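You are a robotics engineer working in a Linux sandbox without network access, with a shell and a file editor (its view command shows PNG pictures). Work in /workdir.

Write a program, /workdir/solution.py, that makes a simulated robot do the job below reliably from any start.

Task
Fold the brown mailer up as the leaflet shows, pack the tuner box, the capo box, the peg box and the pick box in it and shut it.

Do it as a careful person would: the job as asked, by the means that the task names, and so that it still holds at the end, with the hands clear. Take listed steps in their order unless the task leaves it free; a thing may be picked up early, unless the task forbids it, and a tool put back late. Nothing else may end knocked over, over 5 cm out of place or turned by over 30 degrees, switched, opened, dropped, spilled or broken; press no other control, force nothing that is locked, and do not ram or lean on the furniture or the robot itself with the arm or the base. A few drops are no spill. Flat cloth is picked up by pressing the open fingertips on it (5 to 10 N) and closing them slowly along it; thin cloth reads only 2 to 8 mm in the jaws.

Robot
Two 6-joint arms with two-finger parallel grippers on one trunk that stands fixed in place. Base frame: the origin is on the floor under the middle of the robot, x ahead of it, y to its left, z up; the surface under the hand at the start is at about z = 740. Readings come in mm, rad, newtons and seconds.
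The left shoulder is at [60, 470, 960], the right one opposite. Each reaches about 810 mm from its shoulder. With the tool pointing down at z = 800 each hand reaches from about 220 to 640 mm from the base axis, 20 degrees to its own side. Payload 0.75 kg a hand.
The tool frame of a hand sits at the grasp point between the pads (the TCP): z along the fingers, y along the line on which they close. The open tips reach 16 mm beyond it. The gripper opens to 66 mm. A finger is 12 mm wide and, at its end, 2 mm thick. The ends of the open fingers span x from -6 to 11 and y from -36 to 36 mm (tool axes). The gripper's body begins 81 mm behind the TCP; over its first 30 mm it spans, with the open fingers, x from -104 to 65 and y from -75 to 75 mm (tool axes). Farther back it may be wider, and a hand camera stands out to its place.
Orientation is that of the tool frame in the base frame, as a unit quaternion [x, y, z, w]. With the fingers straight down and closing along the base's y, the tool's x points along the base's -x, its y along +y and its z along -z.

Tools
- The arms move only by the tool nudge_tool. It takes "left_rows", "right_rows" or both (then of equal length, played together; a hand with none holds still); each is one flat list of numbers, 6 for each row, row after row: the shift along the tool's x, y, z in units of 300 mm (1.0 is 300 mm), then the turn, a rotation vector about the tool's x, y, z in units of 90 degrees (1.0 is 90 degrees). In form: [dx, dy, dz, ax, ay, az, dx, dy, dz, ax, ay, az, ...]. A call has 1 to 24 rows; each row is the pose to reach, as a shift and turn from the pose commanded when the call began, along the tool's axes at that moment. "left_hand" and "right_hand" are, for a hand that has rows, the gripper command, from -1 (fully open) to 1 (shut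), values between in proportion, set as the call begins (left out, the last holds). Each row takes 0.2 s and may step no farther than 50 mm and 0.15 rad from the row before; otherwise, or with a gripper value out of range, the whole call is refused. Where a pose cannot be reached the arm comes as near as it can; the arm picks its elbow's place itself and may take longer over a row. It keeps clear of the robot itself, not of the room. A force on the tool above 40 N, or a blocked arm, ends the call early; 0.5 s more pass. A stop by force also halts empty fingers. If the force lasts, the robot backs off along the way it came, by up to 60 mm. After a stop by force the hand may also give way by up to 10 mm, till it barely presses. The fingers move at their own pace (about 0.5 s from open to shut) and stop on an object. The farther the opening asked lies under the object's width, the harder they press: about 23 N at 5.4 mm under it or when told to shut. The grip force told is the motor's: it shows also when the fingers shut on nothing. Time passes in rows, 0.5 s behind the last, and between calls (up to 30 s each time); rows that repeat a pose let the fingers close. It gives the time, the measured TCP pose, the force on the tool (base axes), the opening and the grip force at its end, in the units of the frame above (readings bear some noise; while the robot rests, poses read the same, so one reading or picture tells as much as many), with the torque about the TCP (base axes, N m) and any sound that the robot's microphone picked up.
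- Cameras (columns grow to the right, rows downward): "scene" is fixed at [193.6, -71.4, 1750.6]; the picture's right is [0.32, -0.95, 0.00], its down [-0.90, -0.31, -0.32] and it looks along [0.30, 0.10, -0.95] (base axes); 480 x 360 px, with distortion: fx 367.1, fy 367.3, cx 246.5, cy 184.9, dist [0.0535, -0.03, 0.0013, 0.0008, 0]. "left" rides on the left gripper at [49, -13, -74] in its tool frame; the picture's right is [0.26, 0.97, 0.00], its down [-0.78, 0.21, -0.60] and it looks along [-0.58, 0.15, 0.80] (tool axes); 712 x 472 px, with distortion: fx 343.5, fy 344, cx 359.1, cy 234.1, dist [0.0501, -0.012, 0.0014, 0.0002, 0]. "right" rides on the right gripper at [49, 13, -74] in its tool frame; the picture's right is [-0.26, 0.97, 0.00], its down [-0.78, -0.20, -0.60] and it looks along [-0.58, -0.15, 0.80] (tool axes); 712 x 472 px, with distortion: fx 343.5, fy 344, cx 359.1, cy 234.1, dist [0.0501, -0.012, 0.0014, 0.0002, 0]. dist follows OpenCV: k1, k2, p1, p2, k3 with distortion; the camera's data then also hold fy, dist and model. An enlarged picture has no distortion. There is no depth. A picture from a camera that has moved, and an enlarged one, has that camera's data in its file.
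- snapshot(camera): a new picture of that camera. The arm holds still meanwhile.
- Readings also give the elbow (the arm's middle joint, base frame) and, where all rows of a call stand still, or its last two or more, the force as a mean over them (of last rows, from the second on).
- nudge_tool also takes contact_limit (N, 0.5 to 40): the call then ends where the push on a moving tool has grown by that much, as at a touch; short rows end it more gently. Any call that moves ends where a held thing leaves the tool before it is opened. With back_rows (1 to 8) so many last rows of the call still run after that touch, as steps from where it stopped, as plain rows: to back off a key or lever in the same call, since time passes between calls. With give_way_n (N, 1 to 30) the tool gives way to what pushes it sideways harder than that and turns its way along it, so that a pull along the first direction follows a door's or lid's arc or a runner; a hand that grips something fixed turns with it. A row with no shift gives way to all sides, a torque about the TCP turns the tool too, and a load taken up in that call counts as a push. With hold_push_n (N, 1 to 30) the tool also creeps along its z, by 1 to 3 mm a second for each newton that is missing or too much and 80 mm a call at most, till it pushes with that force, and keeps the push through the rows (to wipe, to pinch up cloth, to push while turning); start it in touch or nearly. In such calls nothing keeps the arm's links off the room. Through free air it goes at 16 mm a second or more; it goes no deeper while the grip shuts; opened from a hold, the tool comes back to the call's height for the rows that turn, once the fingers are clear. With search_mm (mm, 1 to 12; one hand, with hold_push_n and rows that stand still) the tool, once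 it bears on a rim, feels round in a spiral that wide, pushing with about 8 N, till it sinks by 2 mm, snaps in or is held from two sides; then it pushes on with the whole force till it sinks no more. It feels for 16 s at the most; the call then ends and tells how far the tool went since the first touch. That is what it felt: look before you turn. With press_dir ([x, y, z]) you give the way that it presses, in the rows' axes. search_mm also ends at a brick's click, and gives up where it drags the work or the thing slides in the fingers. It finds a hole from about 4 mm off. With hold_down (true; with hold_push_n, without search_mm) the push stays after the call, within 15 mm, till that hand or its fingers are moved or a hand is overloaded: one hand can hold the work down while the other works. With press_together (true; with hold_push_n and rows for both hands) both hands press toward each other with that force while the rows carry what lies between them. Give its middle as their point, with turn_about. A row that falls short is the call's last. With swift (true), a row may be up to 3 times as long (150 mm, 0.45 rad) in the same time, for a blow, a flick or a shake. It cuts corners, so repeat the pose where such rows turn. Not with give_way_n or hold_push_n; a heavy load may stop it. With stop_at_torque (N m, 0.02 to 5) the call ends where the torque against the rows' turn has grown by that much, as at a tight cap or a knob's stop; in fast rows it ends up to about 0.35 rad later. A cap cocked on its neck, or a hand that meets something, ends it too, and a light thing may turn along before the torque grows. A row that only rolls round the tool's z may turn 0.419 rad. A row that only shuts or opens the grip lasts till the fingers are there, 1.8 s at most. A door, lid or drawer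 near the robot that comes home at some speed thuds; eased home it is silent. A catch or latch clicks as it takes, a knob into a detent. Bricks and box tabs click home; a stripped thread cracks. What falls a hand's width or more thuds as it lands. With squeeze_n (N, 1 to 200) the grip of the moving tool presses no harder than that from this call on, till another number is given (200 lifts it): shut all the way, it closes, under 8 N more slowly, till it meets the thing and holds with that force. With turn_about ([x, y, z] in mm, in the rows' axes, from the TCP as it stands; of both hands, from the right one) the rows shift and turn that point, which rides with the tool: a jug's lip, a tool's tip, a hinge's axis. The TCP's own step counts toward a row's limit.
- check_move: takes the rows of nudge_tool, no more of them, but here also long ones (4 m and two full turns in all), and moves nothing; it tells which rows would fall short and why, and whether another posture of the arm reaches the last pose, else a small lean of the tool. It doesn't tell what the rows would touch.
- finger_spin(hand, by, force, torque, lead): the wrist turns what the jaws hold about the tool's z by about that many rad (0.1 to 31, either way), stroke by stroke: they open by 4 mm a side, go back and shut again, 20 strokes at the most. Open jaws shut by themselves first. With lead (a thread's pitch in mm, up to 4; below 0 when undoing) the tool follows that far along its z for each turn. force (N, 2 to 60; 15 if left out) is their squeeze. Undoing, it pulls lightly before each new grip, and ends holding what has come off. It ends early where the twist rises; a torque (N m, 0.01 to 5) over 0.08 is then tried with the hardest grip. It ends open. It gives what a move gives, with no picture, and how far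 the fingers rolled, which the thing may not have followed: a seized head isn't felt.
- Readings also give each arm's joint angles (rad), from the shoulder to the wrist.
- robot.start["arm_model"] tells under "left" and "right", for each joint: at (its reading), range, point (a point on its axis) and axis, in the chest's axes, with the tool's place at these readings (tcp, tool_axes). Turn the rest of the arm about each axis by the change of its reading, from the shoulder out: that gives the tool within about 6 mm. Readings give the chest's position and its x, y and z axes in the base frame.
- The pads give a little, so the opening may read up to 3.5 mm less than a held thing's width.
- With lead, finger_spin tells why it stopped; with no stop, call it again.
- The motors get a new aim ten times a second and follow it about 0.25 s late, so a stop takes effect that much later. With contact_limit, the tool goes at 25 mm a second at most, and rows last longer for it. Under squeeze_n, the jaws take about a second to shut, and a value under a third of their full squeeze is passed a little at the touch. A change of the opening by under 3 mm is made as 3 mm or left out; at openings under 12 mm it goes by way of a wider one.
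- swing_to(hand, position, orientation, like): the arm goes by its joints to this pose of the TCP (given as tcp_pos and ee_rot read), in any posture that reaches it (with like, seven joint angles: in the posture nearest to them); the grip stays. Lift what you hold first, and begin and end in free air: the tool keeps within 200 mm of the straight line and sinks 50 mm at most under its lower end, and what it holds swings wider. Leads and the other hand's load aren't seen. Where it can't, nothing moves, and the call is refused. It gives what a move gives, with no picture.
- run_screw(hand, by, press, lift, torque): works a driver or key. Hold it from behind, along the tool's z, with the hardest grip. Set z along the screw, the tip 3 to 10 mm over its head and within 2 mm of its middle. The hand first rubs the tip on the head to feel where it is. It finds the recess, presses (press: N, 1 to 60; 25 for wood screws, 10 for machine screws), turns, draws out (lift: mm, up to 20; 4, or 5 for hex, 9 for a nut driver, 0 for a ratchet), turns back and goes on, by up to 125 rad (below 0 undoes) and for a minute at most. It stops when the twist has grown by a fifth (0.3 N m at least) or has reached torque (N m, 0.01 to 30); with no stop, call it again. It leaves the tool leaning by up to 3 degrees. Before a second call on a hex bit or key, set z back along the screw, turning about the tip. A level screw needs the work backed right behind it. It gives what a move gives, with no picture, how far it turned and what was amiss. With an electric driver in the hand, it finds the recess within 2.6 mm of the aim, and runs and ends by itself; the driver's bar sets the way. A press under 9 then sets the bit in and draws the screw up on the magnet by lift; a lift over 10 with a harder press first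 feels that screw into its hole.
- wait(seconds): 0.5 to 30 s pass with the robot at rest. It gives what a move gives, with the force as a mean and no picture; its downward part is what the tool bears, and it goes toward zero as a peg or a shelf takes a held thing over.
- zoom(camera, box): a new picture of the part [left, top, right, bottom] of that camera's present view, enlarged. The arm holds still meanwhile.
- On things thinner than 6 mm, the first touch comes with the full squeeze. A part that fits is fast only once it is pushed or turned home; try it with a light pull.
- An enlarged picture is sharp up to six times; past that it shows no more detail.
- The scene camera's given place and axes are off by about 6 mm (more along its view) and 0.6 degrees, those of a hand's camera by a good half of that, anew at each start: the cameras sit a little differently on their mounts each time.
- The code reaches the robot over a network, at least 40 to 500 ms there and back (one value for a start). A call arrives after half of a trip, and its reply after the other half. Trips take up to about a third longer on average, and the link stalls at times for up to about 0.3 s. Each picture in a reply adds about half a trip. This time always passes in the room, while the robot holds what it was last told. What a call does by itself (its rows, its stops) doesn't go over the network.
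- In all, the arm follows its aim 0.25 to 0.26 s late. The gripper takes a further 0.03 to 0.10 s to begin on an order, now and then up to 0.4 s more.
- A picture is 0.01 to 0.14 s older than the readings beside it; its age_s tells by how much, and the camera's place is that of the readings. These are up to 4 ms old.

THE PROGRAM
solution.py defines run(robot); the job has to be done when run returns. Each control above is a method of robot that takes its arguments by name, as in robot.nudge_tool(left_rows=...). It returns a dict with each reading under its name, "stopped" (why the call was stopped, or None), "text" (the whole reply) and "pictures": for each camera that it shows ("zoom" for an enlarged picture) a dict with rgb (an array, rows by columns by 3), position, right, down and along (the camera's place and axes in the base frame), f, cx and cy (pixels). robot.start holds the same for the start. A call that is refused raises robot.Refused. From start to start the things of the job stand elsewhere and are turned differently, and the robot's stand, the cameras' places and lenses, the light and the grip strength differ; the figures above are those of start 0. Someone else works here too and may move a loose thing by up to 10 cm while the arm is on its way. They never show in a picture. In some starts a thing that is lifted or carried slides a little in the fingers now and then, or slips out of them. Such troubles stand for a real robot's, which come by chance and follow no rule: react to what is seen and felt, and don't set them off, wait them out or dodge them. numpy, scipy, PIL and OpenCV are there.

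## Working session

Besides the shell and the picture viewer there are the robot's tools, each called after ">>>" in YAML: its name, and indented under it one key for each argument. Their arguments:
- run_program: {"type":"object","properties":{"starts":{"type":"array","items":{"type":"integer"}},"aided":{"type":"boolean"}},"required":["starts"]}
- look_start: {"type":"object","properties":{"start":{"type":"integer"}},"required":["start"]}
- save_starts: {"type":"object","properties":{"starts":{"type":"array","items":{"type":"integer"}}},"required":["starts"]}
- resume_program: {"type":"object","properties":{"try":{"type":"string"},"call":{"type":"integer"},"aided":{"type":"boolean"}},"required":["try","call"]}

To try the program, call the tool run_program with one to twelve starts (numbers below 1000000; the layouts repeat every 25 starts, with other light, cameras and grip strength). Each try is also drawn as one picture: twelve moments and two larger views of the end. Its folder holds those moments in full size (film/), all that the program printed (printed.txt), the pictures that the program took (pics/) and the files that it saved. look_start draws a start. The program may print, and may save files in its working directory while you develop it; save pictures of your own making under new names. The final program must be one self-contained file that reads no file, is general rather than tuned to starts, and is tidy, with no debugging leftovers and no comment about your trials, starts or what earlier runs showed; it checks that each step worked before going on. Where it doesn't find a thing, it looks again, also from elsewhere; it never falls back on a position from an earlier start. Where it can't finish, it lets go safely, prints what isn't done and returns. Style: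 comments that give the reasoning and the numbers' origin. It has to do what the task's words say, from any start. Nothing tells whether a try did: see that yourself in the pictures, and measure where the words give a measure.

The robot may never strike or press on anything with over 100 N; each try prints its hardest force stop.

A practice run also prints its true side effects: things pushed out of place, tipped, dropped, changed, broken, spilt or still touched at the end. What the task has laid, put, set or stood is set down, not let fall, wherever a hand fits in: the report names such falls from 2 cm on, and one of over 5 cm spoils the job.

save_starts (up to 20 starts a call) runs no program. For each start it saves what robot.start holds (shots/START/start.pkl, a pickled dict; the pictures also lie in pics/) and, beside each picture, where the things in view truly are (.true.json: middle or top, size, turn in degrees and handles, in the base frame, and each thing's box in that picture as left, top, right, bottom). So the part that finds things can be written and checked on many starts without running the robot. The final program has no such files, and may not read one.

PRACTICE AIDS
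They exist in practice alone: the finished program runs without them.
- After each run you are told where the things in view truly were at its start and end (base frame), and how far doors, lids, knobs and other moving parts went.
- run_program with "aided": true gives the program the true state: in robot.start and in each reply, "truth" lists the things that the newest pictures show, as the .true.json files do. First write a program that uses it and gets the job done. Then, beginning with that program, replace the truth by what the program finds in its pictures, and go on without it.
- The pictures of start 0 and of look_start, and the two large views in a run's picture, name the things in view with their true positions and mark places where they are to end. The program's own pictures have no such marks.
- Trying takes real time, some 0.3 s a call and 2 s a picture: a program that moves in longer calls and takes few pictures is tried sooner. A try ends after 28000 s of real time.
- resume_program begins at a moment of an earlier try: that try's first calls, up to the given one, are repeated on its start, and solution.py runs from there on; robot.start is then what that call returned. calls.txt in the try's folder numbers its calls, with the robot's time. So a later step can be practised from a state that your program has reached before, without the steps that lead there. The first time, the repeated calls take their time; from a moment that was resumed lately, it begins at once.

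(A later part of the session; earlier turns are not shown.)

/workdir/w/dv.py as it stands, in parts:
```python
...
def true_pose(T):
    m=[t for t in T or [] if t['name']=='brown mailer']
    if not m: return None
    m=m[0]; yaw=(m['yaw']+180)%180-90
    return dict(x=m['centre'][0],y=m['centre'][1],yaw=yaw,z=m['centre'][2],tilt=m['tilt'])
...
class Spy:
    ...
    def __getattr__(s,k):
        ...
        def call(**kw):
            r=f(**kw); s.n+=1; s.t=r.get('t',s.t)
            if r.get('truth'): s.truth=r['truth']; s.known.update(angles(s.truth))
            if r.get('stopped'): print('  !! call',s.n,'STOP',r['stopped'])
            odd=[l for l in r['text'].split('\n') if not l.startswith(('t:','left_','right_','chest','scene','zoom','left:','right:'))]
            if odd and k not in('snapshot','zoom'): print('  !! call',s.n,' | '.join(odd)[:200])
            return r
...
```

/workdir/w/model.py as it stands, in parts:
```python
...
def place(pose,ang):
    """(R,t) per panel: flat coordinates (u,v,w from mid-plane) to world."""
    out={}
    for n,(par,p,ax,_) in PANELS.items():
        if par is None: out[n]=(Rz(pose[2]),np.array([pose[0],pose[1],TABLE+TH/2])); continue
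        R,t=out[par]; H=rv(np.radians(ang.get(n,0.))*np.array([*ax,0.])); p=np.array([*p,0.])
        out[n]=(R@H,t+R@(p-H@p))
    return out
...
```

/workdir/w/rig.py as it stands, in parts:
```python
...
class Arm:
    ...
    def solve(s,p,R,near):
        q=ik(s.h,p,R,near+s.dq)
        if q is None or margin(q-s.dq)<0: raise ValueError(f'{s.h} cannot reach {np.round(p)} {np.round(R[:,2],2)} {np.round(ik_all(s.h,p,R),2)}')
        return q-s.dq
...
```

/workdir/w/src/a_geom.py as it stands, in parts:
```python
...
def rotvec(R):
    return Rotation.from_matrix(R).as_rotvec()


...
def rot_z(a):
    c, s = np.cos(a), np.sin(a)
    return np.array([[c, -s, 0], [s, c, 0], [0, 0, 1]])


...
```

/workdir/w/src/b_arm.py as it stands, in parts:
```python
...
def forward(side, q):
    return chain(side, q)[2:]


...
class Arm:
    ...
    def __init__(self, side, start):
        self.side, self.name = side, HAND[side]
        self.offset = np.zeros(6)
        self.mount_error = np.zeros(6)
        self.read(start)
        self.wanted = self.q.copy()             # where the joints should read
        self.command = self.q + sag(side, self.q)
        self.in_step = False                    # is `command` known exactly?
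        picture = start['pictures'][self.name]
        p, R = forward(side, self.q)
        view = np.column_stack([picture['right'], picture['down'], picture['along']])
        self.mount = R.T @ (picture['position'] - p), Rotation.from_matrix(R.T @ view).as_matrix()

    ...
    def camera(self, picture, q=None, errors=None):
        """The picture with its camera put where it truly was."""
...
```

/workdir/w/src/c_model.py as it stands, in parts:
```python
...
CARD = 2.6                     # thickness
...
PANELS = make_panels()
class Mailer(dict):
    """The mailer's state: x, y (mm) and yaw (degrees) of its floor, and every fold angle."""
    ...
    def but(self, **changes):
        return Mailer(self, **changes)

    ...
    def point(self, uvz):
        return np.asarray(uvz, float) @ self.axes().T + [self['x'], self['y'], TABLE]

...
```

>>> run_program:
  starts: [18,12,7]
  aided: true

```text
start 18: the program ran to its end; ended at 116 s after 48 calls; force stops 0; side effects: none; picture: runs/015_start18/film.png
truly, at the start (base frame, mm): brown mailer middle [335.0, 63.0, 741.0], turned -85.0 degrees; tuner box middle [410.0, 318.0, 750.0], turned -73.0 degrees; brown mailer inside top [339.0, 63.0, 743.0], turned -85.0 degrees; capo box middle [515.0, 324.0, 749.0], turned -103.0 degrees; peg box middle [667.0, -271.0, 750.0], turned -94.0 degrees; pick box middle [432.0, -187.0, 749.0], turned -87.0 degrees; brown mailer left lid wing middle [491.0, 181.0, 741.0], turned to 0.0 degrees (shut 90.0, open 0.0); brown mailer left back ear middle [406.0, 185.0, 741.0], turned to 0.0 degrees (shut 90.0, open 0.0); brown mailer right wall top middle [349.0, -90.0, 741.0], turned to 0.0 degrees (shut 90.0, open 0.0); brown mailer right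 inner wall middle [352.0, -121.0, 741.0], turned to 0.0 degrees (shut 90.0, open 0.0); brown mailer right outer wall middle [346.0, -59.0, 741.0], turned to -0.0 degrees (shut 90.0, open 0.0); brown mailer left inner wall middle [317.0, 247.0, 741.0], turned to 0.0 degrees (shut 90.0, open 0.0); brown mailer right front ear middle [263.0, -59.0, 741.0], turned to -0.0 degrees (shut 90.0, open 0.0); brown mailer left wall top middle [320.0, 216.0, 741.0], turned to 0.0 degrees (shut 90.0, open 0.0); brown mailer right back ear middle [428.0, -43.0, 741.0], turned to 0.0 degrees (shut 90.0, open 0.0); brown mailer left outer wall middle [323.0, 184.0, 741.0], turned to -0.0 degrees (shut 90.0, open 0.0)
truly, at the end (base frame, mm): brown mailer middle [335.0, 63.0, 741.0], turned -85.0 degrees; tuner box middle [410.0, 318.0, 750.0], turned -73.0 degrees; brown mailer inside top [339.0, 63.0, 743.0], turned -85.0 degrees; capo box middle [515.0, 324.0, 749.0], turned -103.0 degrees; peg box middle [667.0, -271.0, 750.0], turned -94.0 degrees; pick box middle [432.0, -187.0, 749.0], turned -87.0 degrees; brown mailer left inner wall middle [317.0, 247.0, 741.0], turned to 0.0 degrees (shut 90.0, open 0.0); brown mailer left wall top middle [320.0, 216.0, 741.0], turned to 0.0 degrees (shut 90.0, open 0.0); brown mailer left outer wall middle [323.0, 184.0, 741.0], turned to -0.0 degrees (shut 90.0, open 0.0); brown mailer left front ear middle [241.0, 169.0, 741.0], turned to -0.0 degrees (shut 90.0, open 0.0); brown mailer left back ear middle [406.0, 185.0, 741.0], turned to 0.0 degrees (shut 90.0, open 0.0); brown mailer right inner wall middle [352.0, -121.0, 741.0], turned to 0.0 degrees (shut 90.0, open 0.0); brown mailer left lid wing middle [491.0, 181.0, 741.0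], turned to 0.0 degrees (shut 90.0, open 0.0); brown mailer right wall top middle [349.0, -90.0, 741.0], turned to 0.0 degrees (shut 90.0, open 0.0); brown mailer right front ear middle [263.0, -59.0, 741.0], turned to -0.0 degrees (shut 90.0, open 0.0); brown mailer right outer wall middle [346.0, -59.0, 741.0], turned to -0.0 degrees (shut 90.0, open 0.0)
truly, parts that move: brown mailer left lid wing turns from 90 (shut) to 0 (open) degrees: 0 at the start, 0 to 0 on the way, 0 at the end; brown mailer left back ear turns from 90 (shut) to 0 (open) degrees: 0 at the start, 0 to 0 on the way, 0 at the end; brown mailer right wall top turns from 90 (shut) to 0 (open) degrees: 0 at the start, 0 to 0 on the way, 0 at the end; brown mailer right inner wall turns from 90 (shut) to 0 (open) degrees: 0 at the start, 0 to 0 on the way, 0 at the end; brown mailer right outer wall turns from 90 (shut) to 0 (open) degrees: -0 at the start, -0 to -0 on the way, -0 at the end; brown mailer left inner wall turns from 90 (shut) to 0 (open) degrees: 0 at the start, 0 to 0 on the way, 0 at the end; brown mailer right front ear turns from 90 (shut) to 0 (open) degrees: -0 at the start, -0 to -0 on the way, -0 at the end; brown mailer left wall top turns from 90 (shut) to 0 (open) degrees: 0 at the start, 0 to 0 on the way, 0 at the end
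  !! call 1 left joints allow a turn about the tool's z of: [3.316, -2.618] | right joints allow a turn about the tool's z of: [2.618, -3.316]
  !! call 4 left joints allow a turn about the tool's z of: [3.491, -2.443]
  !! call 5 left joints allow a turn about the tool's z of: [1.571, -4.363]
  !! call 6 left joints allow a turn about the tool's z of: [2.269, -3.84]
  !! call 7 left joints allow a turn about the tool's z of: [2.793, -3.316]
  !! call 8 left joints allow a turn about the tool's z of: [2.269, -3.665]
  !! call 9 left joints allow a turn about the tool's z of: [2.269, -3.84]
  !! call 10 left joints allow a turn about the tool's z of: [2.094, -3.84]
  !! call 11 left joints allow a turn about the tool's z of: [3.491, -2.443]
  !! call 12 left joints allow a turn about the tool's z of: [4.712, -1.396]
  !! call 13 left joints allow a turn about the tool's z of: [1.92, -4.189]
  !! call 14 left joints allow a turn about the tool's z of: [0.524, -5.411]
  !! call 15 left joints allow a turn about the tool's z of: [2.094, -3.84]
  !! call 16 left joints allow a turn about the tool's z of: [3.316, -2.618]
  !! call 17 right joints allow a turn about the tool's z of: [2.269, -3.84]
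  !! call 18 right joints allow a turn about the tool's z of: [4.014, -1.92]
  !! call 19 right joints allow a turn about the tool's z of: [3.665, -2.269]
  !! call 20 right joints allow a turn about the tool's z of: [3.665, -2.618]
  !! call 21 right joints allow a turn about the tool's z of: [3.491, -2.618]
  !! call 22 right joints allow a turn about the tool's z of: [3.665, -2.269]
  !! call 23 right joints allow a turn about the tool's z of: [3.84, -2.094]
  !! call 24 right joints allow a turn about the tool's z of: [2.443, -3.665]
  !! call 25 right joints allow a turn about the tool's z of: [1.047, -4.887]
  !! call 26 right joints allow a turn about the tool's z of: [2.793, -3.316]
  !! call 27 right joints allow a turn about the tool's z of: [4.014, -1.92]
  !! call 28 right joints allow a turn about the tool's z of: [5.236, -0.698]
  !! call 29 right joints allow a turn about the tool's z of: [3.84, -2.094]
  !! call 30 right joints allow a turn about the tool's z of: [2.618, -3.316]
[[-2.2  1.   1.9 -1.6 -0.7 -0.7 -1.  -0.7 -1.1 -0.   0.3  0.2 -1.1 -0.6  0.5  0.1]
 [ 2.1 -0.3 -0.6  0.3 -0.6  1.6 -0.4  0.5 -0.6 -0.2  1.5 -1.2  1.  -0.8  0.2  0.9]
 [-0.3 -0.   0.7 -1.1  0.3 -0.1  0.1 -0.6 -1.  -0.7  0.1 -0.8 -1.3  1.2  0.7 -0.8]]

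start 12: the program ran to its end; ended at 121 s after 48 calls; force stops 0; side effects: none; picture: runs/015_start12/film.png
truly, at the start (base frame, mm): brown mailer middle [364.0, 46.0, 741.0], turned -64.0 degrees; tuner box middle [396.0, 298.0, 750.0], turned -52.0 degrees; brown mailer inside top [368.0, 48.0, 743.0], turned -64.0 degrees; capo box middle [679.0, 251.0, 749.0], turned -105.0 degrees; peg box middle [641.0, -289.0, 750.0], turned -62.0 degrees; pick box middle [402.0, -353.0, 749.0], turned -76.0 degrees; brown mailer right front ear middle [339.0, -92.0, 741.0], turned to -0.0 degrees (shut 90.0, open 0.0); brown mailer right inner wall middle [444.0, -120.0, 741.0], turned to 0.0 degrees (shut 90.0, open 0.0); brown mailer right wall top middle [431.0, -92.0, 741.0], turned to 0.0 degrees (shut 90.0, open 0.0); brown mailer right outer wall middle [417.0, -64.0, 741.0], turned to -0.0 degrees (shut 90.0, open 0.0); brown mailer right back ear middle [488.0, -21.0, 741.0], turned to 0.0 degrees (shut 90.0, open 0.0); brown mailer left outer wall middle [311.0, 156.0, 741.0], turned to -0.0 degrees (shut 90.0, open 0.0); brown mailer left wall top middle [297.0, 185.0, 741.0], turned to 0.0 degrees (shut 90.0, open 0.0); brown mailer front wall middle [289.0, 10.0, 741.0], turned to 0.0 degrees (shut 90.0, open 0.0); brown mailer left back ear middle [389.0, 185.0, 741.0], turned to 0.0 degrees (shut 90.0, open 0.0); brown mailer left front ear middle [240.0, 114.0, 741.0], turned to -0.0 degrees (shut 90.0, open 0.0)
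truly, at the end (base frame, mm): brown mailer middle [364.0, 46.0, 741.0], turned -64.0 degrees; tuner box middle [396.0, 298.0, 750.0], turned -52.0 degrees; brown mailer inside top [368.0, 48.0, 743.0], turned -64.0 degrees; capo box middle [679.0, 251.0, 749.0], turned -105.0 degrees; peg box middle [641.0, -289.0, 750.0], turned -62.0 degrees; pick box middle [402.0, -353.0, 749.0], turned -76.0 degrees; brown mailer left inner wall middle [284.0, 213.0, 741.0], turned to 0.0 degrees (shut 90.0, open 0.0); brown mailer left wall top middle [297.0, 185.0, 741.0], turned to 0.0 degrees (shut 90.0, open 0.0); brown mailer left back ear middle [389.0, 185.0, 741.0], turned to 0.0 degrees (shut 90.0, open 0.0); brown mailer left outer wall middle [311.0, 156.0, 741.0], turned to -0.0 degrees (shut 90.0, open 0.0); brown mailer left lid wing middle [470.0, 212.0, 741.0], turned to 0.0 degrees (shut 90.0, open 0.0); brown mailer left front ear middle [240.0, 114.0, 741.0], turned to -0.0 degrees (shut 90.0, open 0.0); brown mailer right front ear middle [339.0, -92.0, 741.0], turned to -0.0 degrees (shut 90.0, open 0.0); brown mailer right inner wall middle [444.0, -120.0, 741.0], turned to 0.0 degrees (shut 90.0, open 0.0); brown mailer right wall top middle [431.0, -92.0, 741.0], turned to 0.0 degrees (shut 90.0, open 0.0); brown mailer back wall middle [440.0, 83.0, 741.0], turned to -0.0 degrees (shut 90.0, open 0.0)
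truly, parts that move: brown mailer right front ear turns from 90 (shut) to 0 (open) degrees: -0 at the start, -0 to -0 on the way, -0 at the end; brown mailer right inner wall turns from 90 (shut) to 0 (open) degrees: 0 at the start, 0 to 0 on the way, 0 at the end; brown mailer right wall top turns from 90 (shut) to 0 (open) degrees: 0 at the start, 0 to 0 on the way, 0 at the end; brown mailer right outer wall turns from 90 (shut) to 0 (open) degrees: -0 at the start, -0 to -0 on the way, -0 at the end; brown mailer right back ear turns from 90 (shut) to 0 (open) degrees: 0 at the start, 0 to 0 on the way, 0 at the end; brown mailer left outer wall turns from 90 (shut) to 0 (open) degrees: -0 at the start, -0 to -0 on the way, -0 at the end; brown mailer left wall top turns from 90 (shut) to 0 (open) degrees: 0 at the start, 0 to 0 on the way, 0 at the end; brown mailer front wall turns from 90 (shut) to 0 (open) degrees: 0 at the start, 0 to 0 on the way, 0 at the end
  !! call 1 left joints allow a turn about the tool's z of: [3.316, -2.618] | right joints allow a turn about the tool's z of: [2.618, -3.316]
  !! call 4 left joints allow a turn about the tool's z of: [3.491, -2.443]
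  !! call 5 left joints allow a turn about the tool's z of: [1.571, -4.363]
  !! call 6 left joints allow a turn about the tool's z of: [2.269, -3.84]
  !! call 7 left joints allow a turn about the tool's z of: [2.793, -3.316]
  !! call 8 left joints allow a turn about the tool's z of: [2.269, -3.665]
  !! call 9 left joints allow a turn about the tool's z of: [2.094, -3.84]
  !! call 10 left joints allow a turn about the tool's z of: [2.094, -4.014]
  !! call 11 left joints allow a turn about the tool's z of: [3.491, -2.618]
  !! call 12 left joints allow a turn about the tool's z of: [4.712, -1.222]
  !! call 13 left joints allow a turn about the tool's z of: [1.92, -4.014]
  !! call 14 left joints allow a turn about the tool's z of: [0.698, -5.411]
  !! call 15 left joints allow a turn about the tool's z of: [2.094, -3.84]
  !! call 16 left joints allow a turn about the tool's z of: [3.316, -2.618]
  !! call 17 right joints allow a turn about the tool's z of: [2.269, -3.665]
  !! call 18 right joints allow a turn about the tool's z of: [4.014, -1.92]
  !! call 19 right joints allow a turn about the tool's z of: [3.665, -2.269]
  !! call 20 right joints allow a turn about the tool's z of: [3.491, -2.618]
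  !! call 21 right joints allow a turn about the tool's z of: [3.491, -2.618]
  !! call 22 right joints allow a turn about the tool's z of: [3.665, -2.269]
  !! call 23 right joints allow a turn about the tool's z of: [3.84, -2.094]
  !! call 24 right joints allow a turn about the tool's z of: [2.443, -3.491]
  !! call 25 right joints allow a turn about the tool's z of: [1.047, -4.887]
  !! call 26 right joints allow a turn about the tool's z of: [2.618, -3.316]
  !! call 27 right joints allow a turn about the tool's z of: [4.014, -2.094]
  !! call 28 right joints allow a turn about the tool's z of: [5.236, -0.698]
  !! call 29 right joints allow a turn about the tool's z of: [3.84, -2.269]
  !! call 30 right joints allow a turn about the tool's z of: [2.618, -3.316]
[[-1.8  0.4  1.6 -0.5  0.6 -0.1 -0.3 -1.3 -0.6  0.  -0.   1.3 -0.8 -0.2  0.3 -0.7]
 [-0.1 -0.2 -1.3  1.7 -1.2  0.7  0.2 -0.2 -1.1 -0.1  1.6  0.  -0.1  0.3 -0.7 -0.9]
 [-1.   0.1  1.1 -1.1  0.6  0.   0.8 -0.6  0.1 -0.6 -0.4 -1.1 -2.2  1.2 -0.1 -0.9]]

start 7: the program ran to its end; ended at 107 s after 48 calls; force stops 0; side effects: none; picture: runs/015_start7/film.png
truly, at the start (base frame, mm): brown mailer middle [355.0, -96.0, 741.0], turned -55.0 degrees; tuner box middle [465.0, 288.0, 750.0], turned -78.0 degrees; brown mailer inside top [359.0, -93.0, 743.0], turned -55.0 degrees; capo box middle [502.0, 169.0, 749.0], turned -88.0 degrees; peg box middle [635.0, -235.0, 750.0], turned -85.0 degrees; pick box middle [425.0, -340.0, 749.0], turned -114.0 degrees; brown mailer left back ear middle [358.0, 46.0, 741.0], turned to 0.0 degrees (shut 90.0, open 0.0); brown mailer right outer wall middle [425.0, -195.0, 741.0], turned to -0.0 degrees (shut 90.0, open 0.0); brown mailer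 right front ear middle [353.0, -237.0, 741.0], turned to -0.0 degrees (shut 90.0, open 0.0); brown mailer right wall top middle [444.0, -222.0, 741.0], turned to 0.0 degrees (shut 90.0, open 0.0); brown mailer left wall top middle [267.0, 30.0, 741.0], turned to 0.0 degrees (shut 90.0, open 0.0); brown mailer left inner wall middle [249.0, 56.0, 741.0], turned to 0.0 degrees (shut 90.0, open 0.0); brown mailer left lid wing middle [433.0, 85.0, 741.0], turned to 0.0 degrees (shut 90.0, open 0.0); brown mailer left outer wall middle [285.0, 4.0, 741.0], turned to -0.0 degrees (shut 90.0, open 0.0); brown mailer front wall middle [287.0, -144.0, 741.0], turned to 0.0 degrees (shut 90.0, open 0.0); brown mailer right inner wall middle [462.0, -247.0, 741.0], turned to 0.0 degrees (shut 90.0, open 0.0)
truly, at the end (base frame, mm): brown mailer middle [355.0, -96.0, 741.0], turned -55.0 degrees; tuner box middle [465.0, 288.0, 750.0], turned -78.0 degrees; brown mailer inside top [359.0, -93.0, 743.0], turned -55.0 degrees; capo box middle [502.0, 169.0, 749.0], turned -88.0 degrees; peg box middle [635.0, -235.0, 750.0], turned -85.0 degrees; pick box middle [425.0, -340.0, 749.0], turned -114.0 degrees; brown mailer right front ear middle [353.0, -237.0, 741.0], turned to -0.0 degrees (shut 90.0, open 0.0); brown mailer right inner wall middle [462.0, -247.0, 741.0], turned to 0.0 degrees (shut 90.0, open 0.0); brown mailer right wall top middle [444.0, -222.0, 741.0], turned to 0.0 degrees (shut 90.0, open 0.0); brown mailer right outer wall middle [425.0, -195.0, 741.0], turned to -0.0 degrees (shut 90.0, open 0.0); brown mailer front wall middle [287.0, -144.0, 741.0], turned to 0.0 degrees (shut 90.0, open 0.0); brown mailer right back ear middle [489.0, -142.0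, 741.0], turned to 0.0 degrees (shut 90.0, open 0.0); brown mailer left inner wall middle [249.0, 56.0, 741.0], turned to 0.0 degrees (shut 90.0, open 0.0); brown mailer left lid wing middle [433.0, 85.0, 741.0], turned to 0.0 degrees (shut 90.0, open 0.0); brown mailer left back ear middle [358.0, 46.0, 741.0], turned to 0.0 degrees (shut 90.0, open 0.0); brown mailer left front ear middle [222.0, -49.0, 741.0], turned to -0.0 degrees (shut 90.0, open 0.0)
truly, parts that move: brown mailer left back ear turns from 90 (shut) to 0 (open) degrees: 0 at the start, 0 to 0 on the way, 0 at the end; brown mailer right outer wall turns from 90 (shut) to 0 (open) degrees: -0 at the start, -0 to -0 on the way, -0 at the end; brown mailer right front ear turns from 90 (shut) to 0 (open) degrees: -0 at the start, -0 to -0 on the way, -0 at the end; brown mailer right wall top turns from 90 (shut) to 0 (open) degrees: 0 at the start, 0 to 0 on the way, 0 at the end; brown mailer left wall top turns from 90 (shut) to 0 (open) degrees: 0 at the start, 0 to 0 on the way, 0 at the end; brown mailer left inner wall turns from 90 (shut) to 0 (open) degrees: 0 at the start, 0 to 0 on the way, 0 at the end; brown mailer left lid wing turns from 90 (shut) to 0 (open) degrees: 0 at the start, 0 to 0 on the way, 0 at the end; brown mailer left outer wall turns from 90 (shut) to 0 (open) degrees: -0 at the start, -0 to -0 on the way, -0 at the end
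  !! call 1 left joints allow a turn about the tool's z of: [3.316, -2.618] | right joints allow a turn about the tool's z of: [2.618, -3.316]
  !! call 4 left joints allow a turn about the tool's z of: [3.84, -2.094]
  !! call 5 left joints allow a turn about the tool's z of: [2.094, -4.014]
  !! call 6 left joints allow a turn about the tool's z of: [2.269, -3.665]
  !! call 7 left joints allow a turn about the tool's z of: [2.793, -3.665]
  !! call 8 left joints allow a turn about the tool's z of: [2.618, -3.316]
  !! call 9 left joints allow a turn about the tool's z of: [2.269, -3.665]
  !! call 10 left joints allow a turn about the tool's z of: [2.094, -3.84]
  !! call 11 left joints allow a turn about the tool's z of: [3.665, -2.443]
  !! call 12 left joints allow a turn about the tool's z of: [4.887, -1.047]
  !! call 13 left joints allow a turn about the tool's z of: [3.316, -2.618]
  !! call 14 left joints allow a turn about the tool's z of: [2.094, -4.014]
  !! call 15 left joints allow a turn about the tool's z of: [0.698, -5.236]
  !! call 16 left joints allow a turn about the tool's z of: [2.094, -3.84]
  !! call 17 left joints allow a turn about the tool's z of: [3.316, -2.618]
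  !! call 18 right joints allow a turn about the tool's z of: [2.618, -3.491]
  !! call 19 right joints allow a turn about the tool's z of: [4.538, -1.396]
  !! call 20 right joints allow a turn about the tool's z of: [3.84, -2.269]
  !! call 21 right joints allow a turn about the tool's z of: [3.316, -2.793]
  !! call 22 right joints allow a turn about the tool's z of: [3.665, -2.269]
  !! call 23 right joints allow a turn about the tool's z of: [3.84, -2.094]
  !! call 24 right joints allow a turn about the tool's z of: [4.014, -2.094]
  !! call 25 right joints allow a turn about the tool's z of: [2.618, -3.491]
  !! call 26 right joints allow a turn about the tool's z of: [1.396, -4.538]
  !! call 27 right joints allow a turn about the tool's z of: [4.014, -1.92]
  !! call 28 right joints allow a turn about the tool's z of: [5.411, -0.524]
  !! call 29 right joints allow a turn about the tool's z of: [3.84, -2.094]
  !! call 30 right joints allow a turn about the tool's z of: [2.618, -3.316]
[[-1.8 -0.1  0.9  1.2  0.   0.6  0.7 -0.5 -0.5 -0.3  0.5 -0.6  0.4 -0.8 -0.2 -1.3]
 [ 0.  -0.1 -0.5  1.3 -1.3  0.1 -0.8 -0.3 -0.5 -0.9  0.7  0.3  1.3 -0.3  0.4  0.2]
 [ 0.  -0.2 -0.  -0.1 -1.1  0.7  0.2 -0.8 -1.5 -1.   0.9 -0.1  1.4  0.   1.1 -0.9]]
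```

```bash
cd /workdir/w; sed -i "s/'scene','zoom','left:','right:'))/'scene','zoom','left:','right:','left joints','right joints'))/" dv.py
cat > src/d_see.py <<'EOF'
from c_model import *
# --------------------------------------------------------------------------
# Seeing the mailer. Its faces are brown; the table is grey and its cut edges
# are nearly black, so red minus blue drops to nothing along its outline.
# --------------------------------------------------------------------------


def project(camera, points):
    d = np.asarray(points, float) - camera['position']
    z = np.maximum(d @ camera['along'], 1.0)
    x, y = d @ camera['right'] / z, d @ camera['down'] / z
    if camera.get('dist') is not None:
        k1, k2, p1, p2, k3 = camera['dist']
        r2 = np.minimum(x * x + y * y, 3.0)
        g = 1 + k1 * r2 + k2 * r2 ** 2 + k3 * r2 ** 3
        x, y = (x * g + 2 * p1 * x * y + p2 * (r2 + 2 * x * x),
                y * g + p1 * (r2 + 2 * y * y) + 2 * p2 * x * y)
    return np.stack([camera['f'] * x + camera['cx'], camera.get('fy', camera['f']) * y + camera['cy']], -1)


def view_axes(camera):
    return np.column_stack([camera['right'], camera['down'], camera['along']])


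def shifted(camera, by):
    """The camera moved by by[:3] (mm) and turned by by[3:] (rad)."""
    view = rot(by[3:]) @ view_axes(camera)
    return dict(camera, position=camera['position'] + by[:3], right=view[:, 0], down=view[:, 1], along=view[:, 2])


def sample(image, pixels, outside=0.0):
    return map_coordinates(image, [pixels[..., 1], pixels[..., 0]], order=1, cval=outside)


def table_colour(rgb):
    """The table is the commonest of the bright things that are least brown."""
    f = cv2.GaussianBlur(rgb.astype(np.float32), (0, 0), 1.5)
    grey, warmth = f.mean(2), np.log((f[..., 0] + 4) / (f[..., 2] + 4))
    bright = grey > 0.6 * np.percentile(grey, 90)
    return np.median(f[bright & (warmth < np.percentile(warmth[bright], 10) + 0.1)], 0)


class Sight:
    """A picture with its true camera, its colours taken relative to the table's."""

    def __init__(self, camera, white=None):
        self.camera = camera
        white = table_colour(camera['rgb']) if white is None else white
        self.colour = cv2.GaussianBlur(camera['rgb'].astype(np.float32), (0, 0), 0.7) / white.astype(np.float32)
        self.brown = self.colour[..., 0] - self.colour[..., 2]
        # The arms are the only broad dark grey things; what they hide counts neither way.
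        dark = (self.colour.mean(2) < 0.42) & (self.brown < 0.05)
        arms = cv2.morphologyEx(dark.astype(np.uint8), cv2.MORPH_OPEN, np.ones((9, 9), np.uint8))
        self.brown[cv2.dilate(arms, np.ones((7, 7), np.uint8)) > 0] = np.nan


def make_marks(spacing=4.0):
    """Points along all panel borders: panel number, flat place, outward normal."""
    marks, fences = [], []
    for number, (_, _, _, outline) in enumerate(PANELS.values()):
        outline = np.array(outline, np.float32)
        if cv2.contourArea(outline, True) < 0:
            outline = outline[::-1]
        for a, b in zip(outline, np.roll(outline, -1, 0)):
            length = np.linalg.norm(b - a)
            t, n = (b - a) / length, int((length - 3) / spacing)
            marks += [(number, *(a + t * (1.5 + (k + 0.5) / n * (length - 3))), 0, t[1], -t[0], 0) for k in range(n)]
        hull = cv2.convexHull(outline)[:, 0].astype(float)
        sides = np.roll(hull, -1, 0) - hull
        normals = sides[:, ::-1] * [1, -1] / np.linalg.norm(sides, axis=1)[:, None]
        fences.append((normals, (normals * hull).sum(1)))
    marks = np.array(marks, float)
    return marks[:, 0].astype(int), marks[:, 1:4], marks[:, 4:7], fences


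MARK_PANEL, MARK_AT, MARK_OUT, FENCES = make_marks()


def panel_poses(mailer):
    placed = mailer.placed().values()
    return np.array([R for R, _ in placed]), np.array([t for _, t in placed])


def first_hit(poses, eye, targets):
    """For rays from the eye: how far along (1 is the target) a card face is met, and whose."""
    nearest, whose = np.full(len(targets), np.inf), np.full(len(targets), -1)
    for number, (R, t, (normals, limits)) in enumerate(zip(*poses, FENCES)):
        start, ray = (eye - t) @ R, (targets - eye) @ R
        far = (np.sign(start[2]) * CARD / 2 - start[2]) / (ray[:, 2] + 1e-12)
        hit = (far > 0) & (far < nearest) & ((start[:2] + far[:, None] * ray[:, :2]) @ normals.T < limits).all(1)
        nearest[hit], whose[hit] = far[hit], number
    return nearest, whose


class Border:
    """The marks at which a camera sees a brown face end, for one state of the mailer."""

    def __init__(self, mailer, camera):
        poses = panel_poses(mailer)
        R, t = poses[0][MARK_PANEL], poses[1][MARK_PANEL]
        eye, normal = camera['position'], R[:, :, 2]
        flat = MARK_AT + np.outer(np.sign(((eye - t) * normal).sum(1)), UP) * CARD / 2
        at, out = np.einsum('nij,nj->ni', R, flat) + t, np.einsum('nij,nj->ni', R, MARK_OUT)
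        distance = np.linalg.norm(at - eye, axis=1)
        ray, pixel = (at - eye) / distance[:, None], distance / camera['f']
        across = np.cross(np.cross(normal, out), ray)
        across /= np.linalg.norm(across, axis=1)[:, None]
        across *= np.sign((across * out).sum(1))[:, None]
        step = across * pixel[:, None]
        seen = (first_hit(poses, eye, at - 0.5 * step)[1] == MARK_PANEL) & (first_hit(poses, eye, at - 3 * step)[1] >= 0)
        # Just outside there has to be no other face, or else the panel's own dark cut edge.
        band = -CARD * np.sign(flat[:, 2]) * (normal * across).sum(1) / pixel
        beyond = np.minimum(first_hit(poses, eye, at + step)[0], first_hit(poses, eye, at + 3 * step)[0])
        keep = seen & (np.isinf(beyond) | (band > 1.8) & ((beyond - 1) * distance > 6))
        self.panel, self.flat, self.at = MARK_PANEL[keep], flat[keep], at[keep]
        self.pixels = project(camera, self.at)
        self.normals = project(camera, self.at + step[keep]) - self.pixels
        along = project(camera, self.at + np.cross(normal, out)[keep]) - self.pixels
        along /= np.linalg.norm(along, axis=1)[:, None]
        self.normals -= along * (self.normals * along).sum(1)[:, None]
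        self.normals /= np.linalg.norm(self.normals, axis=1)[:, None]

    def points(self, mailer):
        R, t = panel_poses(mailer)
        return np.einsum('nij,nj->ni', R[self.panel], self.flat) + t[self.panel]

    def match(self, sight, reach):
        """Search `reach` pixels either way. Returns the pixels found, which were, and which were in view."""
        steps = np.arange(-reach - 2, reach + 2.01, 0.5)
        brown = sample(sight.brown, self.pixels[:, None] + steps[None, :, None] * self.normals[:, None], np.nan)
        inner, outer = brown[:, :-8], np.minimum(brown[:, 8:], brown[:, 6:-2])
        drop = np.nan_to_num(brown[:, 2:-6] - brown[:, 6:-2])
        score = drop * ((outer < 0.55 * inner) & (inner > 0.05)) * (1 - 0.3 * (steps[4:-4] / reach) ** 2)
        rows, best = np.arange(len(score)), score.argmax(1)
        k = np.clip(best, 1, score.shape[1] - 2)
        a, b, c = drop[rows, k - 1], drop[rows, k], drop[rows, k + 1]
        offset = steps[4 + k] + 0.5 * np.clip((a - c) / (2 * (a - 2 * b + c) - 1e-9), -1, 1)
        found = (k == best) & (score[rows, k] > 0.025)
        return self.pixels + offset[:, None] * self.normals, found, np.isfinite(brown[:, len(steps) // 2])


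def robust_step(misses, x, spread, scale):
    """One Gauss-Newton step on pixel misses, with a prior of the given spread round 0."""
    e = misses(x)
    J = np.column_stack([(misses(x + d) - e) / d.sum() for d in np.diag(spread * 0.01)])
    weights = 1 / (1 + (e / scale) ** 2)
    H = J.T @ (J * weights[:, None]) + np.diag(spread ** -2.0)
    return x - np.linalg.solve(H, J.T @ (weights * e) + x / spread ** 2), H


def locate_camera(sight, mailer):
    """Where a camera stood, from its view of the flat blank: (camera, information matrix) or None."""
    told = sight.camera
    # An arm's pose is off by up to 6 degrees: first try picture shifts and rolls that large.
    mask = cv2.GaussianBlur(np.nan_to_num(np.clip(sight.brown / 0.2, 0, 1) * 2 - 1), (0, 0), 3)
    shifts = np.mgrid[-60:61:6, -60:61:6].reshape(2, -1).T
    best, x = -np.inf, np.zeros(6)
    for roll in np.radians(np.arange(-8, 9, 2)):
        border = Border(mailer, shifted(told, np.r_[0, 0, 0, roll * told['along']]))
        at = border.pixels + shifts[:, None]
        score = (sample(mask, at - 5 * border.normals) - sample(mask, at + 5 * border.normals)).sum(1)
        if score.max() > best:
            best, (du, dv) = score.max(), 0.85 * shifts[score.argmax()] / told['f']
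            x[3:] = roll * told['along'] + dv * told['right'] - du * told['down']
    for reach in (20, 12, 8, 5, 4, 3):
        border = Border(mailer, shifted(told, x))
        pixels, found, in_view = border.match(sight, reach)
        if found.sum() < 60:
            return None

        def misses(by):
            return ((project(shifted(told, by), border.at) - pixels) * border.normals).sum(1)[found]

        for _ in range(3):
            x, H = robust_step(misses, x, np.array([15, 15, 15, 0.1, 0.1, 0.1]), max(0.7, reach / 6))
    if (np.abs(misses(x)) < 1).sum() < 0.7 * in_view.sum():
        return None
    return shifted(told, x), H


def refine(sights, mailer, spread, reaches=(8, 5, 3, 3)):
    """Fit the named parts of the state; `spread` tells how far each may be off."""
    names, x = list(spread), np.zeros(len(spread))

    def state(by):
        return mailer.but(**{name: mailer[name] + d for name, d in zip(names, by)})

    for reach in reaches:
        borders = [Border(state(x), sight.camera) for sight in sights]
        matches = [border.match(sight, reach) for border, sight in zip(borders, sights)]

        def misses(by):
            return np.concatenate([((project(s.camera, b.points(state(by))) - m[0]) * b.normals).sum(1)[m[1]]
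                                   for s, b, m in zip(sights, borders, matches)])

        for _ in range(2):
            x, _ = robust_step(misses, x, np.array(list(spread.values()), float), max(0.7, reach / 5))
    return state(x)


def agreement(sights, mailer, names=PANELS):
    """How many border marks of these panels are in view, and the share of them that is seen in place."""
    numbers = [list(PANELS).index(name) for name in names]
    hits = total = 0
    for sight in sights:
        border = Border(mailer, sight.camera)
        pixels, found, in_view = border.match(sight, 3)
        mine = np.isin(border.panel, numbers) & in_view
        hits += (mine & found & (np.linalg.norm(pixels - border.pixels, axis=1) < 1.5)).sum()
        total += mine.sum()
    return total, hits / max(total, 1)


EOF
cat >> dv.py <<'EOF'
def drawn(sight,m,scale=1,wire=False):
    im=cv2.resize(sight.camera['rgb'],None,fx=scale,fy=scale,interpolation=cv2.INTER_CUBIC)[:,:,::-1].copy()
    b=Border(m,sight.camera); px,f,v=b.match(sight,3); good=f&(np.linalg.norm(px-b.pixels,axis=1)<1.5)
    for p,g_,v_ in zip(b.pixels,good,v):
        if abs(p).max()<5000: cv2.circle(im,tuple(int(x) for x in ((p+.5)*scale-.5)*8),8,(0,255,0) if g_ else (0,0,255) if v_ else (255,128,0),-1,cv2.LINE_AA,3)
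    return im
def sheet(ims,cols,name='/workdir/w/a.png'):
    H=max(i.shape[0] for i in ims);W=max(i.shape[1] for i in ims); o=[]
    for i in ims: z=np.zeros((H,W,3),np.uint8); z[:i.shape[0],:i.shape[1]]=i; o.append(z)
    while len(o)%cols: o.append(np.zeros((H,W,3),np.uint8))
    cv2.imwrite(name,np.vstack([np.hstack(o[r:r+cols]) for r in range(0,len(o),cols)]))
def arr(c): return dict(c,**{k:np.array(c[k],float) for k in('position','right','down','along')})
EOF
cat > /tmp/a.py <<'EOF'
import sys; sys.path.insert(0,'/workdir/w')
from dv import *
for st in (18,12,7):
    D=pickle.load(open(f'/workdir/runs/015_start{st}/cal.pkl','rb')); m=Mailer(true_pose(D['start']['truth']))
    print(type(D['zoom']['position']),D['zoom'].keys())
    ims=[];t=time.time()
    for s,q,c in D['shots']+[(0,0,D['zoom'])]:
        S=Sight(arr(c)); r=locate_camera(S,m)
        if r: S.camera=r[0]
        n,a=agreement([S],m); print(s,r is not None,n,round(a,2),table_colour(c['rgb']),end='; ')
        ims.append(cv2.resize(drawn(S,m),(420,280),interpolation=cv2.INTER_AREA))
    print(time.time()-t)
    if st==18: sheet(ims,4)
EOF
python3 /tmp/a.py
```

```text
<class 'numpy.ndarray'> dict_keys(['position', 'right', 'down', 'along', 'f', 'cx', 'cy', 'age_s', 'rgb'])
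1 True 190 0.97 [174.9 174.2 166.5]; 1 True 233 1.0 [176.4 175.7 167.2]; 1 True 168 0.93 [169.8 169.2 162.2]; 1 True 246 0.89 [168.1 167.8 160.5]; 1 True 214 0.96 [176.  176.  168.3]; 1 True 102 0.95 [184.2 184.  177.2]; 1 True 210 0.92 [187.  187.  179.7]; 1 True 250 0.91 [162.8 160.1 147.8]; -1 True 185 0.96 [179.5 172.3 164.1]; -1 True 214 0.94 [175.6 167.4 158.3]; -1 True 155 0.89 [173.2 166.2 157.8]; -1 True 245 0.82 [178.1 169.8 160.3]; -1 True 214 0.99 [185.4 177.3 168. ]; -1 True 123 0.92 [170.3 163.6 155.7]; -1 True 213 0.96 [189.6 182.2 173.9]; -1 True 275 0.87 [165.3 155.8 147. ]; 0 True 330 0.97 [164.  157.6 148. ]; 3.8606691360473633
<class 'numpy.ndarray'> dict_keys(['position', 'right', 'down', 'along', 'f', 'cx', 'cy', 'age_s', 'rgb'])
1 True 188 0.98 [162.1 158.7 151.4]; 1 True 215 0.97 [167.2 161.3 152.4]; 1 True 200 0.93 [167.3 163.9 156.9]; 1 True 216 0.93 [177.8 174.4 167.7]; 1 True 216 0.98 [190.1 186.1 178.1]; 1 True 105 0.9 [172.2 168.8 162.1]; 1 True 234 1.0 [163.5 160.3 153.8]; 1 True 247 0.92 [160.9 155.9 144.8]; -1 True 184 0.96 [157.8 146.9 135.8]; -1 True 181 0.99 [147.9 136.  124.5]; -1 True 159 0.77 [162.1 151.1 139.4]; -1 True 228 0.87 [156.1 144.8 133. ]; -1 True 263 0.95 [172.4 160.4 148. ]; -1 True 112 0.88 [163.2 152.1 140.5]; -1 True 203 0.88 [189.8 176.9 163.5]; -1 True 258 0.75 [164.  149.7 135.8]; 0 True 332 0.99 [177.4 176.8 171.2]; 3.6172990798950195
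<class 'numpy.ndarray'> dict_keys(['position', 'right', 'down', 'along', 'f', 'cx', 'cy', 'age_s', 'rgb'])
1 True 195 0.98 [159.  160.6 149.1]; 1 True 207 0.91 [163.8 162.6 144.4]; 1 True 182 0.93 [155.2 156.8 145.7]; 1 True 206 0.94 [160.8 162.8 151.7]; 1 True 217 0.91 [152.7 154.5 143.3]; 1 True 100 0.85 [171.5 173.9 162.6]; 1 True 227 0.99 [176.  178.4 166.4]; 1 True 270 0.9 [153.5 153.4 140.2]; -1 True 194 0.96 [193.1 190.2 182.8]; -1 True 215 0.93 [190.3 187.3 179.8]; -1 True 167 0.83 [181.  177.9 170.8]; -1 True 218 0.89 [214.9 211.8 204.6]; -1 True 237 0.87 [183.7 180.8 173.9]; -1 True 93 0.95 [197.3 194.2 186.5]; -1 True 215 0.96 [182.1 179.6 173.5]; -1 True 290 0.84 [190.2 187.1 179.5]; 0 True 316 0.95 [207.5 211.3 206. ]; 3.4538822174072266
```

View /workdir/w/a.png

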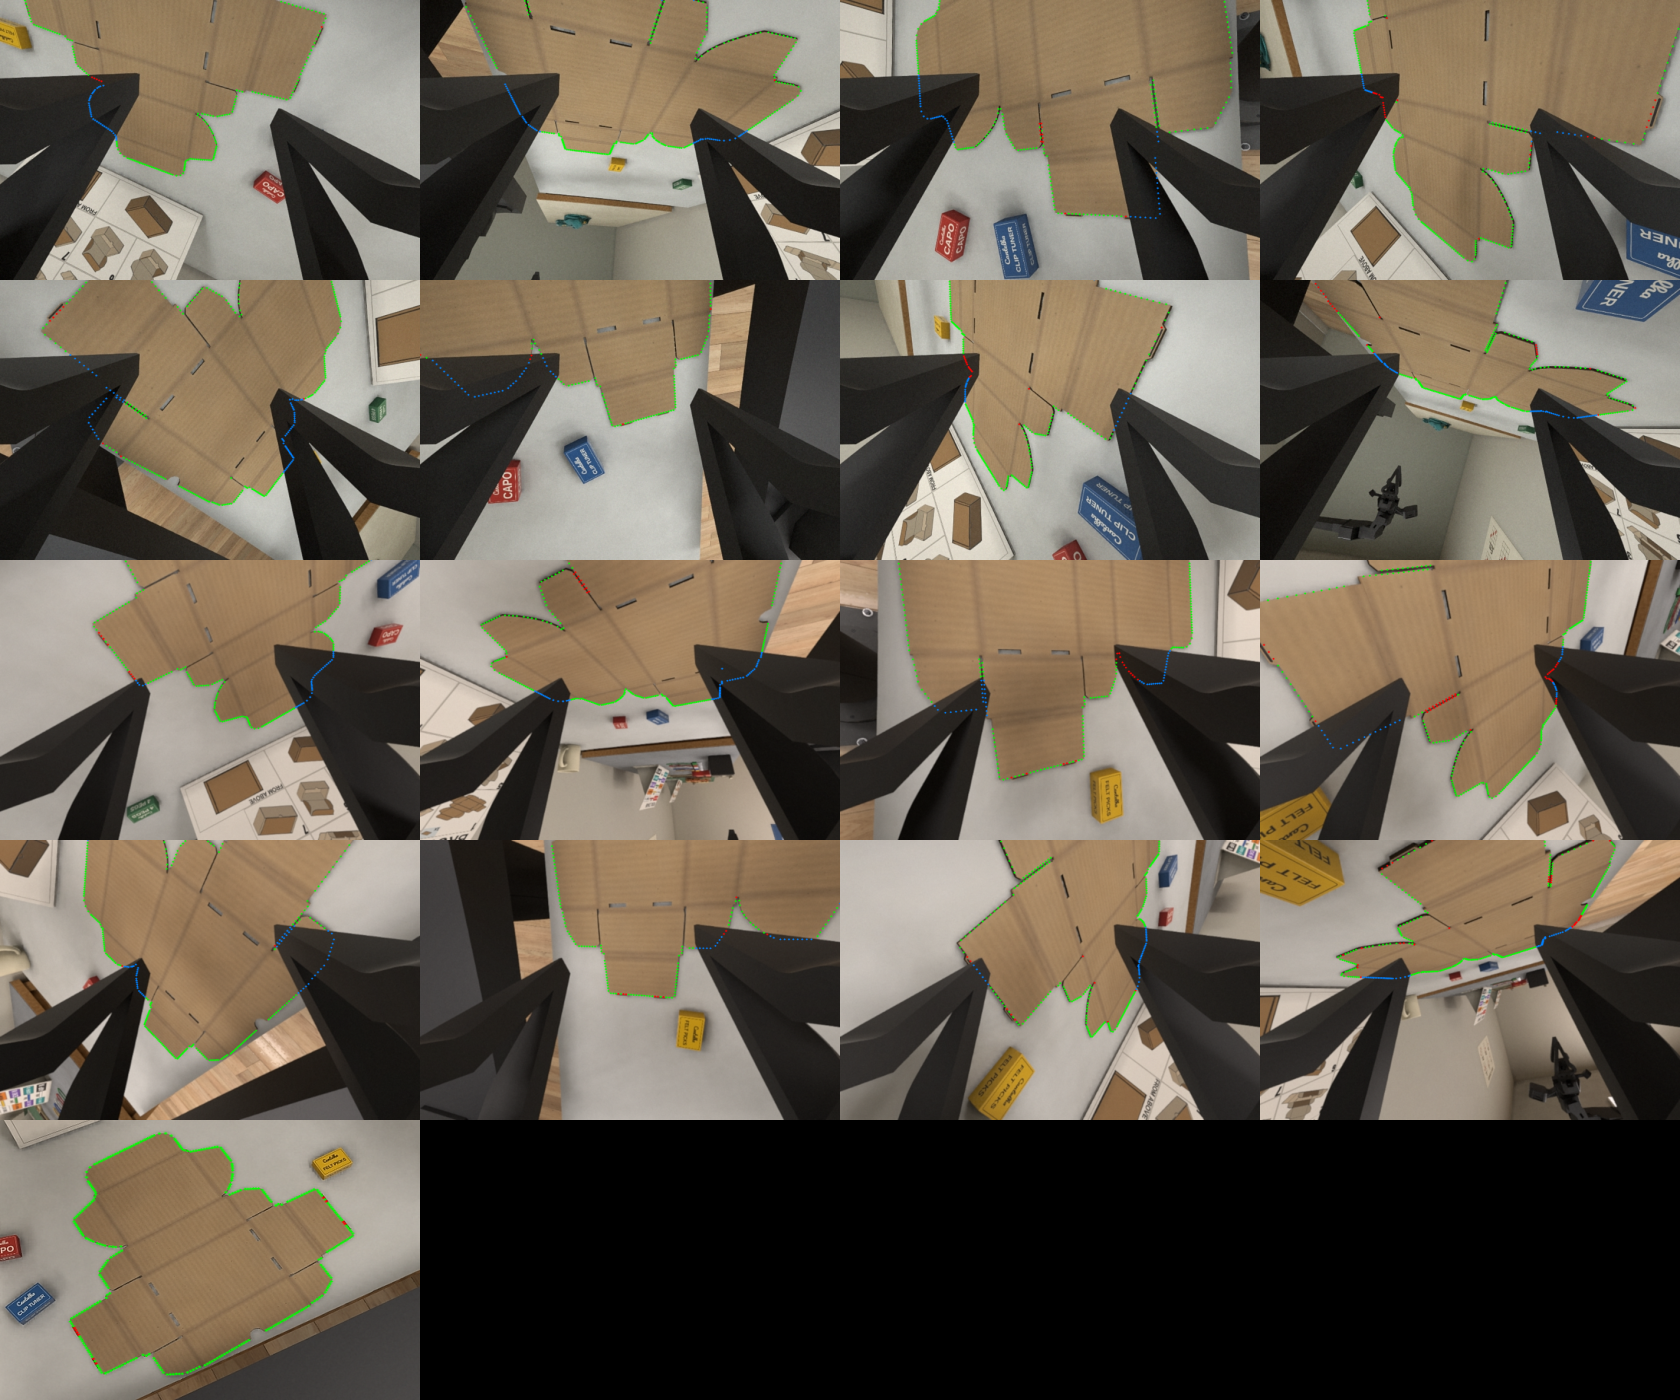

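```bash
cd /workdir/w; cat > /tmp/a.py <<'EOF'
import sys; sys.path.insert(0,'/workdir/w')
from dv import *
class Rb: pass
for st in (18,12,7):
    D=pickle.load(open(f'/workdir/runs/015_start{st}/cal.pkl','rb')); m=Mailer(true_pose(D['start']['truth']))
    arms={s:Arm(s,D['start']) for s in HAND}; V=[]
    for s,q,c in D['shots']:
        d,H=locate_camera(Sight(c),m); cov=np.linalg.inv(H)*.25+np.diag([.3**2]*3+[.001**2]*3)
        V.append((s,q,c,d,np.linalg.cholesky(np.linalg.inv(cov)).T))
    for mode in (0,1):
        sig=np.r_[np.tile(np.r_[.02,.01,.015,.05,.04,.05,[3.]*3,[.005]*3,[[1e-6,1.][mode]]*4],2),8,8,.02]
        def res(x,raw=False):
            T=rot_z(x[-1]); o=m.point([0,0,0]); out=[x/sig]; R=[]
            for s,q,c,d,W in V:
                e=x[:16] if s==1 else x[16:32]
                k=arms[s].camera(c,q+sag(s,q)*np.r_[0,e[12:16],0],e[:12]); P=T@(d['position']-o)+o+[x[-3],x[-2],0]; A=T@view_axes(d)
                r=np.r_[k['position']-P,rotvec(view_axes(k)@A.T)]; out.append(W@r)
                tip=forward(s,q+e[:6])[0]; R.append(np.r_[r[:3]+np.cross(r[3:],tip-P),np.degrees(r[3:])])
            return np.array(R) if raw else np.concatenate(out)
        o=least_squares(res,sig*0,x_scale=sig,loss='soft_l1',f_scale=3); x=o.x; R=res(x,True)
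        print(st,mode,'rms',np.sqrt(np.mean(o.fun[35:]**2)).round(2),'pose',x[-3:]*[1,1,57],'tip res',np.round(R.std(0),2).tolist())
        for e in (x[:16],x[16:32]): print('   ',np.degrees(e[:6]),e[6:9],np.degrees(e[9:12]),e[12:])
        if st==18 and mode==0: print(R.T)
EOF
python3 /tmp/a.py
```

```text
18 0 rms 1.91 pose [1.9 3.4 0.8] tip res [0.56, 0.83, 0.28, 0.22, 0.11, 0.1]
    [ 0.1 -0.2  0.3 -1.4 -0.4  2.1] [-4.1  2.8  3. ] [-0.3  0.2 -0. ] [-0. -0.  0. -0.]
    [ 1.2  0.2 -0.4 -1.2 -2.1  2.7] [1.3 3.6 2.7] [ 0.5 -0.   0. ] [ 0. -0.  0. -0.]
[[-0.   0.   0.4  0.  -0.2  0.7  0.1 -0.4 -0.5 -0.5  0.4  0.2 -0.9 -1.2  1.   0.4]
 [ 1.1 -0.1  0.8 -0.7  0.3  0.8 -0.1  2.3 -0.7 -0.5  0.3  0.2 -1.3  0.1 -0.5 -0.2]
 [-0.2  0.1 -0.3 -0.2 -0.2 -0.3 -0.4 -1.  -0.3 -0.3 -0.  -0.8 -0.7 -0.1 -0.  -0.1]
 [-0.3 -0.2 -0.3 -0.  -0.4 -0.2 -0.  -0.2  0.1  0.1  0.3 -0.   0.4 -0.1  0.  -0. ]
 [-0.  -0.1  0.2  0.  -0.1  0.1  0.1  0.  -0.1 -0.1 -0.  -0.  -0.1 -0.2  0.1  0.1]
 [-0.1 -0.  -0.2 -0.  -0.   0.1 -0.  -0.   0.1  0.  -0.1  0.1  0.1  0.2 -0.   0. ]]
18 1 rms 1.84 pose [1.9 3.6 0.9] tip res [0.59, 0.84, 0.28, 0.2, 0.11, 0.09]
    [ 0.2 -0.3  0.2 -1.5 -0.4  2.1] [-4.   2.8  2.9] [-0.2  0.2 -0. ] [-0.1 -0.3  0.1 -0.6]
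    [ 1.2  0.2 -0.5 -1.2 -2.1  2.7] [1.3 3.6 2.7] [ 0.5 -0.   0. ] [ 0.  -0.2  0.3 -0. ]
12 0 rms 1.11 pose [-4.   5.2  0.2] tip res [0.31, 0.37, 0.46, 0.1, 0.08, 0.07]
    [-0.1  0.1  0.2 -1.5  1.8  2. ] [ 0.  -3.   0.6] [-0.1 -0.   0. ] [-0. -0. -0. -0.]
    [ 0.2  0.1 -0.3  1.6 -0.2 -0.2] [-1.8  2.4 -1.8] [ 0.1  0.2 -0. ] [ 0. -0.  0. -0.]
12 1 rms 1.03 pose [-4.   5.4  0.2] tip res [0.36, 0.38, 0.41, 0.09, 0.08, 0.07]
    [-0.1 -0.1  0.2 -1.5  1.8  2.1] [ 0.1 -3.   0.5] [-0.1 -0.   0. ] [-0.2 -0.1 -0.1 -0.7]
    [ 0.3  0.1 -0.5  1.6 -0.2 -0.2] [-1.8  2.5 -1.9] [ 0.1  0.2 -0. ] [ 0.  -0.3  0.1 -0.2]
7 0 rms 1.55 pose [-0.4 -4.7 -0.7] tip res [0.62, 0.49, 0.29, 0.19, 0.11, 0.09]
    [ 1.5  0.2 -0.3 -1.  -2.3 -0.7] [ 4.6 -3.4 -4. ] [ 0.2 -0.2  0. ] [-0.  0. -0.  0.]
    [-0.2  0.   0.  -1.7  1.6  0.5] [ 4.1 -4.4  0.5] [-0.1 -0.1  0. ] [ 0. -0.  0. -0.]
7 1 rms 1.47 pose [-0.2 -4.4 -0.7] tip res [0.56, 0.49, 0.28, 0.17, 0.1, 0.09]
    [ 1.4  0.1 -0.2 -1.  -2.3 -0.7] [ 4.6 -3.3 -3.9] [ 0.2 -0.2  0. ] [-0.1  0.3 -0.3 -0.1]
    [-0.2  0.3 -0.2 -1.8  1.7  0.6] [ 4.1 -4.4  0.5] [-0.1 -0.1  0. ] [ 0.3 -0.3  0.3 -0.3]
```

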